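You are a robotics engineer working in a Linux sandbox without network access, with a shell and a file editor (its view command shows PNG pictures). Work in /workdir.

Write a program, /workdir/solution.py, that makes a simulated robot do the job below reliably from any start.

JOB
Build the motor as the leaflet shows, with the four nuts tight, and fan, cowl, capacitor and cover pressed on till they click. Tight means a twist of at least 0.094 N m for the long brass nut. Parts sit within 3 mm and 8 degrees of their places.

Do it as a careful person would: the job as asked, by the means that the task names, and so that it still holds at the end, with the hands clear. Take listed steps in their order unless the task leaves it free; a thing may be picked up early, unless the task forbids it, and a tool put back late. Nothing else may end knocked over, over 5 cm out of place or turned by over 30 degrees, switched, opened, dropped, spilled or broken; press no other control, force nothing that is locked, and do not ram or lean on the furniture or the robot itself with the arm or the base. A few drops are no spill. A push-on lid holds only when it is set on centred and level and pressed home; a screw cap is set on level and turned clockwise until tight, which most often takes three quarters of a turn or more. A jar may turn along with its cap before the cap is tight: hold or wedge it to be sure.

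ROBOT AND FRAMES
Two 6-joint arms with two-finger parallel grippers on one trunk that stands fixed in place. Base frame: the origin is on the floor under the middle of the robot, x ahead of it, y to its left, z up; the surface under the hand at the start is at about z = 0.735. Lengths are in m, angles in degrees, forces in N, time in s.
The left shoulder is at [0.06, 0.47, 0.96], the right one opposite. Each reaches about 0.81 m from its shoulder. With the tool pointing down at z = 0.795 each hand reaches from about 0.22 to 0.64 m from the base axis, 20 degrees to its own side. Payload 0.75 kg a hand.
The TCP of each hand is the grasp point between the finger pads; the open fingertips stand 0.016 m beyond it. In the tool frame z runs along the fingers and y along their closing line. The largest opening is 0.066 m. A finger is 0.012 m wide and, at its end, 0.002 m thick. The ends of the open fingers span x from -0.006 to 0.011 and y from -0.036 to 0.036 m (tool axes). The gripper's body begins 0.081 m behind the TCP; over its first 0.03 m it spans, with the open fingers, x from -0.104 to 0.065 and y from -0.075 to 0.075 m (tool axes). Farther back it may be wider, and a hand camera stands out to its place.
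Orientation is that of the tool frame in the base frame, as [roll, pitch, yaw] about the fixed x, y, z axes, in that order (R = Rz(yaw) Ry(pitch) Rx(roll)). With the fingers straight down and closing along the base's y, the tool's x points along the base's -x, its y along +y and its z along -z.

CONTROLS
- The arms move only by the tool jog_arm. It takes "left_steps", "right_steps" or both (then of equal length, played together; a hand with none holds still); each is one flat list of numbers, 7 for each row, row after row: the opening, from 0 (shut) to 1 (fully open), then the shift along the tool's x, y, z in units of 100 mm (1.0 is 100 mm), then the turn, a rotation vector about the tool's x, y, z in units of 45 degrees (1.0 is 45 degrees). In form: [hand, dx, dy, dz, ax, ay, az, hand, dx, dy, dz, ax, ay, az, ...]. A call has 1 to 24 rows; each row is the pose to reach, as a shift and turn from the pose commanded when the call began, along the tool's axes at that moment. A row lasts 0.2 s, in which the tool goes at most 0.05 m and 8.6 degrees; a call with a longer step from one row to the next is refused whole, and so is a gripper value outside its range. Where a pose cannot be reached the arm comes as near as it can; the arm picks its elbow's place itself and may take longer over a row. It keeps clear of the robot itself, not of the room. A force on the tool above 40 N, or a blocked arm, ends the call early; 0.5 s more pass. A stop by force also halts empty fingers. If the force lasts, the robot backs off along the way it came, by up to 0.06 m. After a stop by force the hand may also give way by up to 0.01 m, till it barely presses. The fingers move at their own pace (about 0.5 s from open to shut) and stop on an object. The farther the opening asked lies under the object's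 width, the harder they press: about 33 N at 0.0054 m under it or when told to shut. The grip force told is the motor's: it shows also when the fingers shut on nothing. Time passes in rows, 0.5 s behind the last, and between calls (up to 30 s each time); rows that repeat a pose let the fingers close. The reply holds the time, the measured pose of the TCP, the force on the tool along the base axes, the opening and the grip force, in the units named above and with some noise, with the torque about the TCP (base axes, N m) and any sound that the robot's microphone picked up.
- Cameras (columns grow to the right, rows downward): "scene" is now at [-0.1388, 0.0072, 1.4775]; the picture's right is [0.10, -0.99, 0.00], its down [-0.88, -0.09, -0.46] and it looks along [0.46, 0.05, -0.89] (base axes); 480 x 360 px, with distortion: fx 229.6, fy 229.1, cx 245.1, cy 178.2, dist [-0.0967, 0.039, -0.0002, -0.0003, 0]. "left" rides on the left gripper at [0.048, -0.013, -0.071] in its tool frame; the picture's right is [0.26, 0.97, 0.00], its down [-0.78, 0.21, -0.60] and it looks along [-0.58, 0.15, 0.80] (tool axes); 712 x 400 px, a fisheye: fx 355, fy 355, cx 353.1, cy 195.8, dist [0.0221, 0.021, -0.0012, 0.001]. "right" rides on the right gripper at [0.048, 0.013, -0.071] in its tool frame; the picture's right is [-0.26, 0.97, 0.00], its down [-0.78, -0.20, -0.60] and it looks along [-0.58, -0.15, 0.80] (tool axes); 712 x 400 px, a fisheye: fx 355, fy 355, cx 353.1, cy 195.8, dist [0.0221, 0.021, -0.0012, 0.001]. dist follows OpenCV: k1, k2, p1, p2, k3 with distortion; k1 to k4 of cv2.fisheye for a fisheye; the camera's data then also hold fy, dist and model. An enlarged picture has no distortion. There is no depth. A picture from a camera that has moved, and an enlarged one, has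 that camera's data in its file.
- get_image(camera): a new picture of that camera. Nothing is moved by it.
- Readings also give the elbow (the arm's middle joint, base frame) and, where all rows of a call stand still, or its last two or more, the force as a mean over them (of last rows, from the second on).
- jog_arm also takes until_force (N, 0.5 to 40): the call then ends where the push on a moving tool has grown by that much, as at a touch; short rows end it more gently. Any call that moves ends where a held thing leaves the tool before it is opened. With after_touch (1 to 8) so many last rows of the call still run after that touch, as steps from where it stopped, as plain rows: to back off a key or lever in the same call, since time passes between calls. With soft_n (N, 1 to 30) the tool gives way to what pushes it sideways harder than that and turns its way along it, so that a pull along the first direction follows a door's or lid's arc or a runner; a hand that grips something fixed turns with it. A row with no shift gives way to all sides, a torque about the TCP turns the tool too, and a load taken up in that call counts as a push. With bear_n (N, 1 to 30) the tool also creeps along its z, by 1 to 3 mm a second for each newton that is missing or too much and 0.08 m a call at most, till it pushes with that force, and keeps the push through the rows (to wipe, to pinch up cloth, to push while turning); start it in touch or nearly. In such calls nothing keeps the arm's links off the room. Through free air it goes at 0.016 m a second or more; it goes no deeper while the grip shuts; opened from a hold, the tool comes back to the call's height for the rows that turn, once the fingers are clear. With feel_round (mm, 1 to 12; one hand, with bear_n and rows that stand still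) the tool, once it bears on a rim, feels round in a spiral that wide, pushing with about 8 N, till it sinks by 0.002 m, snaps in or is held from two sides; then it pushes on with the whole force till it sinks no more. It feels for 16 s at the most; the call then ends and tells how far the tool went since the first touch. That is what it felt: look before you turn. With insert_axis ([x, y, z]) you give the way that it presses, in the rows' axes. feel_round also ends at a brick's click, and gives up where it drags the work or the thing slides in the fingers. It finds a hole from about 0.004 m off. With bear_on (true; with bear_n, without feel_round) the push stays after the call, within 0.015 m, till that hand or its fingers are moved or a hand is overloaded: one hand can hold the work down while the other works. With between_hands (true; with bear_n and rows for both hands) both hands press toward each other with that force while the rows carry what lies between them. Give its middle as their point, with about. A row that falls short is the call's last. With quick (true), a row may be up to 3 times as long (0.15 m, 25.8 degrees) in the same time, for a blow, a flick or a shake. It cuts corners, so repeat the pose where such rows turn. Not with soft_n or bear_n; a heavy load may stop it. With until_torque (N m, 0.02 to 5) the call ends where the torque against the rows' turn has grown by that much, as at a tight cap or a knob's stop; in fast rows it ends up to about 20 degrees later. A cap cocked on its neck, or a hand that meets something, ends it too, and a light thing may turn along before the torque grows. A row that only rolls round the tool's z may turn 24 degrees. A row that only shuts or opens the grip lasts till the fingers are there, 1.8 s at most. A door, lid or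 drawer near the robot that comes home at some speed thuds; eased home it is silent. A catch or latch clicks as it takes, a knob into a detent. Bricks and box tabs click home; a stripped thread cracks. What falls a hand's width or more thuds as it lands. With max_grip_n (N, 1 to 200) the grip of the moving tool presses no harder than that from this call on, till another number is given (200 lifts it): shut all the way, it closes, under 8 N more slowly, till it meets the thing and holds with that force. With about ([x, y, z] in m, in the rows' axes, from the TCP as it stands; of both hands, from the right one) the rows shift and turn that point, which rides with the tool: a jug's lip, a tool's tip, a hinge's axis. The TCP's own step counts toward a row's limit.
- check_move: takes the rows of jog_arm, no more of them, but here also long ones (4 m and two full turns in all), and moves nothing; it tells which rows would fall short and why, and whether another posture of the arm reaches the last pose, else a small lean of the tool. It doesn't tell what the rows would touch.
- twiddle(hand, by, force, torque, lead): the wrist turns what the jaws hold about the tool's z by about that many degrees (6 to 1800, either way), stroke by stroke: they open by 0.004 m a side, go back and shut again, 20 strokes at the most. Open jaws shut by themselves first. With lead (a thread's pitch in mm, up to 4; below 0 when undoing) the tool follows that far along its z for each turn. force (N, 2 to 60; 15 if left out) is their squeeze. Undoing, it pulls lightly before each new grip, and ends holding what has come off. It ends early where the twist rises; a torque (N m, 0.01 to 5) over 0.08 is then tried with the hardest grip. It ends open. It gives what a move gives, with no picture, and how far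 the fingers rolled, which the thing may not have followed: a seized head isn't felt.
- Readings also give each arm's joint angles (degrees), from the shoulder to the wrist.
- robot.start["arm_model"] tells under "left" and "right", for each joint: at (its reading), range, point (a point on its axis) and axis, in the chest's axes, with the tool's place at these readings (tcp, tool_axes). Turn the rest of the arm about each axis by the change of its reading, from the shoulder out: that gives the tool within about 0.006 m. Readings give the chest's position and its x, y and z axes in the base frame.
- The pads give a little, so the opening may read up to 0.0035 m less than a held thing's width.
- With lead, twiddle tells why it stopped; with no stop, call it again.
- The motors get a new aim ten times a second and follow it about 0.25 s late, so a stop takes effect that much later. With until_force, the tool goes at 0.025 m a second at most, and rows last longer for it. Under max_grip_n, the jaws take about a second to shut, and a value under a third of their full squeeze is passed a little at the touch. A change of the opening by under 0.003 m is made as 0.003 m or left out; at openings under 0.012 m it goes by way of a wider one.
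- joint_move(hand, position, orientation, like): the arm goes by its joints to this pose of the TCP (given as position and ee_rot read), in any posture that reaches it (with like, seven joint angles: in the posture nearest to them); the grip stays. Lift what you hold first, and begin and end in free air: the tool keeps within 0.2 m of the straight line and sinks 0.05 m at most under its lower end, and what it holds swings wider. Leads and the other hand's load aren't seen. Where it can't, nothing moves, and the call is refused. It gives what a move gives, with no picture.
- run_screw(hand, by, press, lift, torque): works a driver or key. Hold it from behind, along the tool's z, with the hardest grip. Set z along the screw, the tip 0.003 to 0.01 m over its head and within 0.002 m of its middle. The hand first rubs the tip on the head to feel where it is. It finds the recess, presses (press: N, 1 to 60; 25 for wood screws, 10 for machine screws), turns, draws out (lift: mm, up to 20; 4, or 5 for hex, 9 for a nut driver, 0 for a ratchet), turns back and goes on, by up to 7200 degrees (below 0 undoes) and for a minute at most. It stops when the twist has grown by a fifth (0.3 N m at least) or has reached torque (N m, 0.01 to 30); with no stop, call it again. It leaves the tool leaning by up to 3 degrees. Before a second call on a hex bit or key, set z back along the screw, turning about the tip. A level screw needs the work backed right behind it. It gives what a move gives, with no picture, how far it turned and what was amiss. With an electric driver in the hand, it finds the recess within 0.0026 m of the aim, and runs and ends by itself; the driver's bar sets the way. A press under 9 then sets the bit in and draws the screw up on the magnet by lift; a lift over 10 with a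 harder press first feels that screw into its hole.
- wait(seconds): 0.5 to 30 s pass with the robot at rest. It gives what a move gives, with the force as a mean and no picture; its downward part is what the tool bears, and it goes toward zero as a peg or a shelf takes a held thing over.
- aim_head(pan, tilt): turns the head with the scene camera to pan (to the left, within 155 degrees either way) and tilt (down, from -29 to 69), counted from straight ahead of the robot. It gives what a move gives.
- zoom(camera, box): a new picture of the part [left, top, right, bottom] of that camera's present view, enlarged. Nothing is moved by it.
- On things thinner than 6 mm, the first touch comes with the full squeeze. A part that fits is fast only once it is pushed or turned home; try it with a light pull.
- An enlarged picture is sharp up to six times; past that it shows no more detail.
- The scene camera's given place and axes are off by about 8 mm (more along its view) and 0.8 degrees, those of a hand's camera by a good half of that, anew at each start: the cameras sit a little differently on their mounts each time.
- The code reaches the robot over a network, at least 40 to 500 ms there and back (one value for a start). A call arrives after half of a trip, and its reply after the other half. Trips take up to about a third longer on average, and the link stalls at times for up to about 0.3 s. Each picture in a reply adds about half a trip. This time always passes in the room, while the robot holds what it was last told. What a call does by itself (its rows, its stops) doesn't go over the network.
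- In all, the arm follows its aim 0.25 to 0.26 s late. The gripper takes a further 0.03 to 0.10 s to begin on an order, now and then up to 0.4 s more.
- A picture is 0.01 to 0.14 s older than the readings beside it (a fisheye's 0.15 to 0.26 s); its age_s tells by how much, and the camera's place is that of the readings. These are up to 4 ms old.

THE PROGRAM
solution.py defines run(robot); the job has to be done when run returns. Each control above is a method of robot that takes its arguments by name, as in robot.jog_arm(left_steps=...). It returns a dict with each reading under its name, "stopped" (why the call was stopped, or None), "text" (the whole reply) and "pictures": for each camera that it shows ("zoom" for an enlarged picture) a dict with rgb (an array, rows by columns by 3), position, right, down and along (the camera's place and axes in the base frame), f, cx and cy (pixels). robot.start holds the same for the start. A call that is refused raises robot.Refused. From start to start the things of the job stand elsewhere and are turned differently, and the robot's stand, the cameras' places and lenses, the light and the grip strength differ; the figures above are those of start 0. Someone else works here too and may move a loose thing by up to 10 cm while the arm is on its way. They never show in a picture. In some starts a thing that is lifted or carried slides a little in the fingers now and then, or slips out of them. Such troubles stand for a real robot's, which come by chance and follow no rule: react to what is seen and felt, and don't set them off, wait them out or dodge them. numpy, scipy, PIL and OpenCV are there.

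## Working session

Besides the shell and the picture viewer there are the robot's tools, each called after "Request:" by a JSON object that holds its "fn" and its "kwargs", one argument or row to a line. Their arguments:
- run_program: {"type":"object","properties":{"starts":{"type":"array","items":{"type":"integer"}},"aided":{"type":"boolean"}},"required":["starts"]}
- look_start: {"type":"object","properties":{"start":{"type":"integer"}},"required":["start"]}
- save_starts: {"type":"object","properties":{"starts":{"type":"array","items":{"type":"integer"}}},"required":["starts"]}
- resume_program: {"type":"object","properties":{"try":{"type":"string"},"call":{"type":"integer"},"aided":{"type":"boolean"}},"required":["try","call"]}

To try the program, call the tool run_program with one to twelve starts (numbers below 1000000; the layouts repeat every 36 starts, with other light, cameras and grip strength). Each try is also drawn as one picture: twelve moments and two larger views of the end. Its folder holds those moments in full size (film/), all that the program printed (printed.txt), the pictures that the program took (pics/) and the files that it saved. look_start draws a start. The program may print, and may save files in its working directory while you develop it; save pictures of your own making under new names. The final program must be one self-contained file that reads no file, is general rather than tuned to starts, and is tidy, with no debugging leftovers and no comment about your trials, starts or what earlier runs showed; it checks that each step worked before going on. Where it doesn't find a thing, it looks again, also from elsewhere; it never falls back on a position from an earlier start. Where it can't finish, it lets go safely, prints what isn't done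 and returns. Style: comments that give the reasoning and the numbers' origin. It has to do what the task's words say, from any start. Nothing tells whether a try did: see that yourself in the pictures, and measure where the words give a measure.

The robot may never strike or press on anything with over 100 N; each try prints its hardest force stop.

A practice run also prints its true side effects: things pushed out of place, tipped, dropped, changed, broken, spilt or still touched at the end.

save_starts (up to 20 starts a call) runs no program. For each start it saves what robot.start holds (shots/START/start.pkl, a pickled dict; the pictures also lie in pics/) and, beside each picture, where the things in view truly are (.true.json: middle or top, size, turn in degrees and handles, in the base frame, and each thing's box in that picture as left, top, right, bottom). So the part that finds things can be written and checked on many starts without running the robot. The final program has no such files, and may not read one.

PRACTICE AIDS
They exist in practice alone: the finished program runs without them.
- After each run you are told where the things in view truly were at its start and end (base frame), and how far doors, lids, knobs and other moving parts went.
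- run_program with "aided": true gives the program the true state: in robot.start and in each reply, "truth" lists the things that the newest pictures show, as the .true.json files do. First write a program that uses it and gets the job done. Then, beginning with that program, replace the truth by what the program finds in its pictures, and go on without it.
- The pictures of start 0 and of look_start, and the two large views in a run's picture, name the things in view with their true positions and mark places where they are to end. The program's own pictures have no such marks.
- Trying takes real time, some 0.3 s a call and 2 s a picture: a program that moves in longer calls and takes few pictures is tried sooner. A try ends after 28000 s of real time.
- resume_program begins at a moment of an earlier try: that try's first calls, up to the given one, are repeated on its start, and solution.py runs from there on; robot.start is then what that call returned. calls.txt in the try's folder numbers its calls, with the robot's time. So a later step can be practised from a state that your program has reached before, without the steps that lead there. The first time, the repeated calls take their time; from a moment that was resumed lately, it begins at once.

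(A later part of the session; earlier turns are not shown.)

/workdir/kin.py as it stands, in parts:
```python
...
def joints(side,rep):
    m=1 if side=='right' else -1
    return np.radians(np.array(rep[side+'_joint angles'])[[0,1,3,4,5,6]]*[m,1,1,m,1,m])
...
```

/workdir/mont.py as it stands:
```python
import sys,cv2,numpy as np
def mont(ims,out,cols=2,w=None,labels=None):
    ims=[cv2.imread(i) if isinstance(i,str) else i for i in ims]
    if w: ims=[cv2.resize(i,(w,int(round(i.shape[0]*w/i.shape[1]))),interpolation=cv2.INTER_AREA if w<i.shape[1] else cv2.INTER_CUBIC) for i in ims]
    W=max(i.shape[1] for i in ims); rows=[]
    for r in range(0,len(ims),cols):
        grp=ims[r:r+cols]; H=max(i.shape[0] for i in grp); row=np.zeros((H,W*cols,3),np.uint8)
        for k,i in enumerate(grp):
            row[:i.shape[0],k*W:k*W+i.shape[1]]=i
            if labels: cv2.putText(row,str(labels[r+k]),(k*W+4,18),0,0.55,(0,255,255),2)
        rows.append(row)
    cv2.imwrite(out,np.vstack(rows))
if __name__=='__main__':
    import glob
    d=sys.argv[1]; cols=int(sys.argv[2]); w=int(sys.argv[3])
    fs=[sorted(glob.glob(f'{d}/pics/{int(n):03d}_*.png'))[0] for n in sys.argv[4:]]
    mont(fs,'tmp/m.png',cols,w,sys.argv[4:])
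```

Request:
{"fn": "run_program", "kwargs": {
  "starts": [0,12,15,5],
  "aided": true
}}

```text
start 0: the program ran to its end; ended at 190 s after 132 calls; force stops 0; side effects: none; picture: runs/006_start0/film.png
truly, at the start (base frame, m): wave spring middle [0.267, 0.21, 0.756], turned -90.0 degrees; small ball bearing middle [0.267, 0.27, 0.757], turned -90.0 degrees; small ball bearing middle [0.267, 0.33, 0.757], turned -90.0 degrees; small stator middle [0.416, 0.22, 0.783], turned 41.0 degrees; small rotor middle [0.416, 0.309, 0.81], turned 132.0 degrees; top end shield middle [0.224, 0.099, 0.759], turned -162.0 degrees; tie rod washer middle [0.262, -0.1, 0.756], turned -90.0 degrees; tie rod washer middle [0.262, -0.148, 0.756], turned -90.0 degrees; tie rod washer middle [0.262, -0.196, 0.756], turned -90.0 degrees; tie rod washer middle [0.262, -0.244, 0.756], turned -90.0 degrees; slinger ring middle [0.477, 0.33, 0.755], turned -90.0 degrees; long brass nut middle [0.312, 0.235, 0.756], turned -49.0 degrees; long brass nut middle [0.384, -0.2, 0.756], turned 6.0 degrees; long brass nut middle [0.493, -0.274, 0.756], turned 135.0 degrees; long brass nut middle [0.309, -0.303, 0.756], turned 55.0 degrees; cooling fan middle [0.544, -0.207, 0.754], turned -161.0 degrees
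truly, at the end (base frame, m): wave spring middle [0.267, 0.21, 0.756], turned -90.0 degrees; small ball bearing middle [0.267, 0.27, 0.757], turned -90.0 degrees; small ball bearing middle [0.267, 0.33, 0.757], turned -90.0 degrees; small stator middle [0.416, 0.22, 0.783], turned 41.0 degrees; small rotor middle [0.416, 0.309, 0.81], turned 132.0 degrees; top end shield middle [0.224, 0.099, 0.759], turned -162.0 degrees; tie rod washer middle [0.262, -0.1, 0.756], turned -90.0 degrees; tie rod washer middle [0.262, -0.148, 0.756], turned -90.0 degrees; tie rod washer middle [0.262, -0.196, 0.756], turned -90.0 degrees; tie rod washer middle [0.262, -0.244, 0.756], turned -90.0 degrees; slinger ring middle [0.477, 0.33, 0.755], turned -90.0 degrees; long brass nut middle [0.312, 0.235, 0.756], turned -49.0 degrees; long brass nut middle [0.384, -0.2, 0.756], turned 6.0 degrees; long brass nut middle [0.493, -0.274, 0.756], turned 135.0 degrees; long brass nut middle [0.309, -0.303, 0.756], turned 55.0 degrees; cooling fan middle [0.544, -0.207, 0.754], turned -161.0 degrees
60 100 every row is in reach
60 120 every row is in reach
60 140 every row is in reach
60 170 every row is in reach
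75 100 every row is in reach
75 120 every row is in reach
75 140 every row is in reach
75 170 every row is in reach
90 100 every row is in reach
90 120 every row is in reach
90 140 every row is in reach
90 170 every row is in reach
100 100 every row is in reach
100 120 every row is in reach
100 140 every row is in reach
100 170 every row is in reach
110 100 every row is in reach
110 120 every row is in reach
110 140 every row is in reach
110 170 every row is in reach
real 9677.793954133987 269.74163842201233 sim 190.2

start 12: the program ran to its end; ended at 81 s after 69 calls; force stops 0; side effects: none; picture: runs/006_start12/film.png
truly, at the start (base frame, m): wave spring middle [0.367, 0.11, 0.756], turned -90.0 degrees; small ball bearing middle [0.367, 0.17, 0.757], turned -90.0 degrees; small ball bearing middle [0.367, 0.23, 0.757], turned -90.0 degrees; small stator middle [0.328, 0.0, 0.783], turned 9.0 degrees; small rotor middle [0.437, 0.298, 0.81], turned -7.0 degrees; top end shield middle [0.46, 0.113, 0.759], turned -16.0 degrees; tie rod washer middle [0.362, -0.2, 0.756], turned -90.0 degrees; tie rod washer middle [0.362, -0.248, 0.756], turned -90.0 degrees; tie rod washer middle [0.362, -0.296, 0.756], turned -90.0 degrees; tie rod washer middle [0.362, -0.344, 0.756], turned -90.0 degrees; slinger ring middle [0.577, 0.23, 0.755], turned -90.0 degrees; long brass nut middle [0.341, 0.069, 0.756], turned 166.0 degrees; long brass nut middle [0.363, -0.17, 0.756], turned -17.0 degrees; long brass nut middle [0.443, -0.34, 0.756], turned -147.0 degrees; long brass nut middle [0.616, -0.381, 0.756], turned -128.0 degrees; cooling fan middle [0.651, -0.234, 0.753], turned -124.0 degrees
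truly, at the end (base frame, m): wave spring middle [0.367, 0.11, 0.756], turned -90.0 degrees; small ball bearing middle [0.367, 0.17, 0.757], turned -90.0 degrees; small ball bearing middle [0.367, 0.23, 0.757], turned -90.0 degrees; small stator middle [0.328, 0.0, 0.783], turned 9.0 degrees; small rotor middle [0.437, 0.298, 0.81], turned -7.0 degrees; top end shield middle [0.46, 0.113, 0.759], turned -16.0 degrees; tie rod washer middle [0.362, -0.2, 0.756], turned -90.0 degrees; tie rod washer middle [0.362, -0.248, 0.756], turned -90.0 degrees; tie rod washer middle [0.362, -0.296, 0.756], turned -90.0 degrees; tie rod washer middle [0.362, -0.344, 0.756], turned -90.0 degrees; slinger ring middle [0.577, 0.23, 0.755], turned -90.0 degrees; long brass nut middle [0.341, 0.069, 0.756], turned 166.0 degrees; long brass nut middle [0.363, -0.17, 0.756], turned -17.0 degrees; long brass nut middle [0.443, -0.34, 0.756], turned -147.0 degrees; long brass nut middle [0.616, -0.381, 0.756], turned -128.0 degrees; cooling fan middle [0.651, -0.234, 0.753], turned -124.0 degrees
skip left 0 0 0
real 9679.237667560577 142.52331709861755 sim 80.9

start 15: the program ran to its end; ended at 82 s after 77 calls; force stops 0; side effects: none; picture: runs/006_start15/film.png
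truly, at the start (base frame, m): wave spring middle [0.317, 0.06, 0.756], turned -90.0 degrees; small ball bearing middle [0.317, 0.12, 0.757], turned -90.0 degrees; small ball bearing middle [0.317, 0.18, 0.757], turned -90.0 degrees; small stator middle [0.393, 0.053, 0.783], turned -161.0 degrees; small rotor middle [0.329, 0.233, 0.81], turned -4.0 degrees; top end shield middle [0.572, 0.073, 0.759], turned -154.0 degrees; tie rod washer middle [0.312, -0.25, 0.756], turned -90.0 degrees; tie rod washer middle [0.312, -0.298, 0.756], turned -90.0 degrees; tie rod washer middle [0.312, -0.346, 0.756], turned -90.0 degrees; tie rod washer middle [0.312, -0.394, 0.756], turned -90.0 degrees; slinger ring middle [0.527, 0.18, 0.755], turned -90.0 degrees; long brass nut middle [0.275, -0.48, 0.756], turned 94.0 degrees; long brass nut middle [0.407, -0.277, 0.756], turned -52.0 degrees; long brass nut middle [0.606, -0.226, 0.744], turned -59.0 degrees; long brass nut middle [0.367, -0.478, 0.756], turned 147.0 degrees; cooling fan middle [0.319, -0.111, 0.754], turned -97.0 degrees
truly, at the end (base frame, m): wave spring middle [0.317, 0.06, 0.756], turned -90.0 degrees; small ball bearing middle [0.317, 0.12, 0.757], turned -90.0 degrees; small ball bearing middle [0.317, 0.18, 0.757], turned -90.0 degrees; small stator middle [0.393, 0.053, 0.783], turned -161.0 degrees; small rotor middle [0.329, 0.233, 0.81], turned -4.0 degrees; top end shield middle [0.572, 0.073, 0.759], turned -154.0 degrees; tie rod washer middle [0.312, -0.25, 0.756], turned -90.0 degrees; tie rod washer middle [0.312, -0.298, 0.756], turned -90.0 degrees; tie rod washer middle [0.312, -0.346, 0.756], turned -90.0 degrees; tie rod washer middle [0.312, -0.394, 0.756], turned -90.0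 degrees; slinger ring middle [0.527, 0.18, 0.755], turned -90.0 degrees; long brass nut middle [0.275, -0.48, 0.756], turned 94.0 degrees; long brass nut middle [0.407, -0.277, 0.756], turned -52.0 degrees; long brass nut middle [0.606, -0.226, 0.744], turned -59.0 degrees; long brass nut middle [0.367, -0.478, 0.756], turned 147.0 degrees; cooling fan middle [0.319, -0.111, 0.754], turned -97.0 degrees
real 9679.113997936249 128.1852262020111 sim 82.4

start 5: the program ran to its end; ended at 95 s after 74 calls; force stops 0; side effects: none; picture: runs/006_start5/film.png
truly, at the start (base frame, m): wave spring middle [0.417, 0.11, 0.756], turned -90.0 degrees; small ball bearing middle [0.417, 0.17, 0.757], turned -90.0 degrees; small ball bearing middle [0.417, 0.23, 0.757], turned -90.0 degrees; small stator middle [0.401, 0.052, 0.783], turned -174.0 degrees; small rotor middle [0.638, 0.321, 0.81], turned 45.0 degrees; top end shield middle [0.682, 0.151, 0.759], turned 107.0 degrees; tie rod washer middle [0.412, -0.2, 0.756], turned -90.0 degrees; tie rod washer middle [0.412, -0.248, 0.756], turned -90.0 degrees; tie rod washer middle [0.412, -0.296, 0.756], turned -90.0 degrees; tie rod washer middle [0.412, -0.344, 0.756], turned -90.0 degrees; slinger ring middle [0.627, 0.23, 0.755], turned -90.0 degrees; long brass nut middle [0.666, -0.093, 0.756], turned 40.0 degrees; long brass nut middle [0.533, 0.068, 0.756], turned -24.0 degrees; long brass nut middle [0.351, -0.277, 0.741], turned 66.0 degrees; long brass nut middle [0.446, -0.267, 0.756], turned 135.0 degrees; cooling fan middle [0.407, -0.071, 0.754], turned -42.0 degrees
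truly, at the end (base frame, m): wave spring middle [0.417, 0.11, 0.756], turned -90.0 degrees; small ball bearing middle [0.417, 0.17, 0.757], turned -90.0 degrees; small ball bearing middle [0.417, 0.23, 0.757], turned -90.0 degrees; small stator middle [0.401, 0.052, 0.783], turned -174.0 degrees; small rotor middle [0.638, 0.321, 0.81], turned 45.0 degrees; top end shield middle [0.682, 0.151, 0.759], turned 107.0 degrees; tie rod washer middle [0.412, -0.2, 0.756], turned -90.0 degrees; tie rod washer middle [0.412, -0.248, 0.756], turned -90.0 degrees; tie rod washer middle [0.412, -0.296, 0.756], turned -90.0 degrees; tie rod washer middle [0.412, -0.344, 0.756], turned -90.0 degrees; slinger ring middle [0.627, 0.23, 0.755], turned -90.0 degrees; long brass nut middle [0.533, 0.068, 0.756], turned -24.0 degrees; long brass nut middle [0.351, -0.277, 0.741], turned 66.0 degrees; long brass nut middle [0.446, -0.267, 0.756], turned 135.0 degrees; cooling fan middle [0.407, -0.071, 0.754], turned -42.0 degrees; fan cowl middle [0.489, -0.416, 0.763], turned -95.0 degrees
skip right 0 0 0
real 9679.486878156662 131.24831414222717 sim 94.6
```

```bash
cd /workdir; cat > an5.py <<'EOF'
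from kin import *
import sys
np.set_printoptions(precision=2,suppress=True,linewidth=200)
for d in sys.argv[1:]:
  log=pickle.load(open(d+'/log.pkl','rb')); prev={}; pc={}
  for i,(n,k,r) in enumerate(log):
    if 'cmd' in r:
        s,c=r['cmd']; am=joints(s,r); dd=np.sign(np.round(c-pc.get(s,c),4)).astype(int); pc[s]=c
        print(i,n[:4],s[0],r['time_s'],np.degrees(c).round(0),''.join('0+-'[x] for x in dd),'e',np.degrees(am-c),'F',r[s+'_contact_force'])
EOF
python3 an5.py runs/006_start15 | cut -c1-150
```

```text
1 join l 2.4 [ -4. -17. 109.   0.  87.  -4.] 000000 e [-0.36  0.85  0.13 -0.1   0.12 -0.06] F [1.6, -0.5, 1.5]
2 join r 3.6 [  4. -17. 109.   0.  87.   4.] 000000 e [ 0.36  0.95  0.03 -0.2   0.02  0.26] F [2.4, 0.3, 0.8]
3 jog_ r 6.8 [44. 38. 52.  0. 89. -0.] ++-0+- e [-0.09  1.04 -0.18  0.    0.84  0.1 ] F [-4.2, -5.2, -1.7]
6 jog_ r 8.1 [42. 36. 50. -2. 87. -3.] ------ e [0.01 2.34 0.42 0.1  0.74 0.3 ] F [0.0, 1.7, -2.1]
7 jog_ r 9.4 [44. 38. 52.  0. 89. -0.] ++++++ e [-0.19  0.74 -0.08  0.    0.34 -0.4 ] F [-1.6, -1.6, 0.7]
8 wait r 10.5 [44. 38. 52.  0. 89. -0.] 000000 e [-0.19  0.74 -0.08  0.    0.34 -0.4 ] F [-0.1, 0.8, 0.6]
9 wait r 12.6 [44. 38. 52.  0. 89. -0.] 000000 e [-0.19  0.84 -0.08  0.    0.34 -0.4 ] F [0.2, -1.0, 0.3]
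11 jog_ r 13.7 [47. 41. 55.  2. 92.  2.] ++++++ e [-0.19  0.44  0.12 -0.1  -0.06 -0.1 ] F [0.0, -0.2, 0.5]
12 jog_ r 14.9 [44. 38. 52.  0. 89. -0.] ------ e [0.21 2.24 0.72 0.2  0.24 0.2 ] F [1.0, 0.1, -1.6]
13 wait r 16.0 [44. 38. 52.  0. 89. -0.] 000000 e [0.21 2.24 0.52 0.2  0.24 0.2 ] F [0.4, 0.8, -1.8]
14 wait r 18.1 [44. 38. 52.  0. 89. -0.] 000000 e [0.11 2.14 0.52 0.2  0.24 0.2 ] F [0.5, 0.7, -0.9]
16 jog_ r 19.0 [42. 41. 50.  2. 92. -3.] -+-++- e [ 0.21  0.34  1.22 -0.4  -0.36  0.3 ] F [-5.0, -4.1, -1.6]
17 jog_ r 20.2 [44. 38. 52.  0. 89. -0.] +-+--+ e [-0.19  2.44 -0.28  0.1   0.54 -0.3 ] F [5.5, 5.4, 0.2]
18 wait r 21.3 [44. 38. 52.  0. 89. -0.] 000000 e [-0.09  2.44 -0.28  0.1   0.54 -0.3 ] F [3.6, 3.0, -0.6]
19 wait r 23.3 [44. 38. 52.  0. 89. -0.] 000000 e [-0.09  2.34 -0.28  0.1   0.54 -0.3 ] F [3.7, 2.2, -0.1]
21 jog_ r 24.2 [47. 36. 55. -2. 87.  2.] +-+--+ e [ 0.01  2.24 -0.28  0.3   0.44 -0.2 ] F [4.9, 6.2, 1.3]
22 jog_ r 25.4 [44. 38. 52.  0. 89. -0.] -+-++- e [ 0.31  0.64  0.72 -0.2   0.04  0.2 ] F [-4.3, -3.7, -1.5]
23 wait r 26.5 [44. 38. 52.  0. 89. -0.] 000000 e [ 0.31  0.74  0.52 -0.2   0.14  0.2 ] F [-4.9, -3.4, -1.1]
24 wait r 28.6 [44. 38. 52.  0. 89. -0.] 000000 e [ 0.21  0.74  0.52 -0.2   0.14  0.2 ] F [-3.9, -4.2, -1.0]
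26 jog_ r 30.4 [44. 17. 89.  0. 54. -0.] 0-+0-0 e [ 0.11  1.8  -0.02  0.3   0.42 -0.3 ] F [3.0, 3.9, -0.3]
29 jog_ r 31.6 [42. 15. 87. -2. 51. -3.] ------ e [0.21 1.8  0.78 0.2  0.62 0.1 ] F [0.7, 0.7, -1.6]
30 jog_ r 32.8 [44. 17. 89.  0. 54. -0.] ++++++ e [-0.29  0.1   0.68 -0.   -0.48 -0.4 ] F [0.2, -0.2, 2.1]
31 wait r 33.9 [44. 17. 89.  0. 54. -0.] 000000 e [-0.29  0.3   0.78  0.1  -0.18 -0.4 ] F [-1.3, -1.3, -0.2]
32 wait r 36.0 [44. 17. 89.  0. 54. -0.] 000000 e [-0.29  0.4   0.78  0.1  -0.08 -0.4 ] F [-1.3, -0.1, 0.4]
34 jog_ r 37.1 [47. 20. 92.  3. 56.  2.] ++++++ e [-0.09  0.4   0.08 -0.3   0.02  0.  ] F [-0.5, -0.1, 1.2]
35 jog_ r 38.3 [44. 17. 89.  0. 54. -0.] ------ e [0.21 1.8  0.98 0.3  0.22 0.2 ] F [0.6, 0.9, -1.1]
36 wait r 39.4 [44. 17. 89.  0. 54. -0.] 000000 e [0.21 1.7  0.88 0.3  0.22 0.2 ] F [0.0, 0.8, -1.2]
37 wait r 41.5 [44. 17. 89.  0. 54. -0.] 000000 e [0.21 1.7  0.88 0.2  0.22 0.2 ] F [0.3, 1.0, -1.6]
39 jog_ r 42.5 [42. 20. 87.  3. 56. -3.] -+-++- e [ 0.21  0.3   1.18 -0.3  -0.18  0.4 ] F [-3.6, -2.5, -1.3]
40 jog_ r 43.6 [44. 17. 89.  0. 54. -0.] +-+--+ e [-0.19  1.8   0.08 -0.    0.42  0.  ] F [2.8, 2.9, -0.9]
41 wait r 44.7 [44. 17. 89.  0. 54. -0.] 000000 e [-0.19  1.8   0.08  0.1   0.42 -0.1 ] F [2.9, 3.0, 0.3]
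42 wait r 46.8 [44. 17. 89.  0. 54. -0.] 000000 e [-0.19  1.7   0.18  0.1   0.42 -0.1 ] F [2.5, 2.8, -0.7]
44 jog_ r 47.7 [47. 15. 92. -2. 51.  2.] +-+--+ e [-0.19  1.9  -0.12  0.4   0.42 -0.5 ] F [3.0, 3.5, -0.8]
45 jog_ r 48.9 [44. 17. 89.  0. 54. -0.] -+-++- e [ 0.21  0.3   1.08 -0.   -0.08  0.1 ] F [-3.7, -2.6, -0.1]
46 wait r 50.0 [44. 17. 89.  0. 54. -0.] 000000 e [ 0.21  0.3   0.98  0.1  -0.08  0.1 ] F [-2.9, -2.8, 0.0]
47 wait r 52.1 [44. 17. 89.  0. 54. -0.] 000000 e [ 0.21  0.4   0.88  0.1  -0.08  0.1 ] F [-2.2, -3.5, -0.8]
49 jog_ r 53.8 [ 44.   3. 128.   0.   9.   0.] 0-+0-0 e [ 0.21  1.35 -0.08 -0.9   0.63  1.2 ] F [2.3, 2.4, -1.2]
52 jog_ r 56.7 [ 55.  21.  84. -23.  62.  65.] ++--++ e [-0.3   0.42  1.02  0.24 -0.09 -0.27] F [0.1, 0.1, 0.2]
55 jog_ r 60.3 [ 33.  21.  84.  23.  62. -65.] -00+0- e [ 0.12  0.42  0.82 -0.34  0.11 -0.03] F [-2.5, -1.7, -0.1]
58 jog_ r 65.2 [37. 20. 87. 21. 50. 98.] +-+--+ e [-0.27  1.52  0.17  0.02  0.52 -0.77] F [2.3, 1.5, 0.1]
59 jog_ r 67.2 [ 39.  20.  88.  20.  47. 139.] +-+--+ e [-0.32  1.77  0.26 -0.02  0.13 -0.1 ] F [4.0, 2.9, -0.4]
62 jog_ r 69.3 [ 35.  15. 104.  60.  30. 100.] --++-- e [ 0.25  1.63  0.34  0.   -0.16 -0.14] F [3.2, 2.3, -0.2]
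65 jog_ r 71.7 [31. 26. 82. 42. 62. 95.] -+--+- e [ 0.14  0.4   1.04  0.01 -0.07 -0.05] F [-4.8, -1.5, -0.4]
68 jog_ r 75.2 [  4. -17. 109.   0.  87.   4.] --+-+- e [-0.04  1.15 -0.17  0.4   0.02  0.26] F [2.6, 0.2, 0.8]
69 jog_ r 76.5 [  4. -17. 109.   0.  87.   4.] 000000 e [-0.04  1.05 -0.07  0.1   0.22 -0.14] F [2.5, 1.3, 0.8]
71 jog_ r 78.0 [  4. -17. 109.   0.  87.   4.] 000000 e [-0.04  1.05  0.03  0.1   0.22 -0.34] F [1.8, 1.0, 1.5]
73 jog_ r 79.5 [  4. -17. 109.   0.  87.   4.] 000000 e [-0.04  1.05  0.03 -0.2   0.22 -0.34] F [2.4, -0.6, -0.1]
75 jog_ r 81.0 [  4. -17. 109.   0.  87.   4.] 000000 e [-0.04  1.05  0.03 -0.1   0.22 -0.34] F [2.7, 0.3, 0.1]
77 jog_ r 82.4 [  4. -17. 109.   0.  87.   4.] 000000 e [-0.04  0.95  0.03 -0.1   0.22 -0.34] F [1.9, 0.7, -0.2]
```

```bash
cd /workdir; python3 - <<'EOF'
from kin import *
from mont import mont
log=pickle.load(open('runs/006_start15/log.pkl','rb'))
ims=[]
for i in (70,74):
    p=log[i][2]['pictures']['zoom']; print(log[i-1][2]['right_gripper_width'],p['f'],p['cx'],p['cy'])
    im=(255*(p['rgb'][:,:,::-1]/255.)**0.5).astype(np.uint8); ims.append(im)
log=pickle.load(open('runs/006_start12/log.pkl','rb'))
for i in (len(log)-8,len(log)-4):
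    p=log[i][2]['pictures']['zoom']; print(log[i-1][2]['left_gripper_width'],p['f'],p['cx'],p['cy'])
    im=(255*(p['rgb'][:,:,::-1]/255.)**0.5).astype(np.uint8); ims.append(im)
mont(ims,'tmp/m.png',2)
EOF
```

```text
0.0661 601.9 351.3 310.7
0.0259 601.9 351.3 310.7
0.0659 601.9 351.3 310.7
0.0659 601.9 351.3 310.7
```

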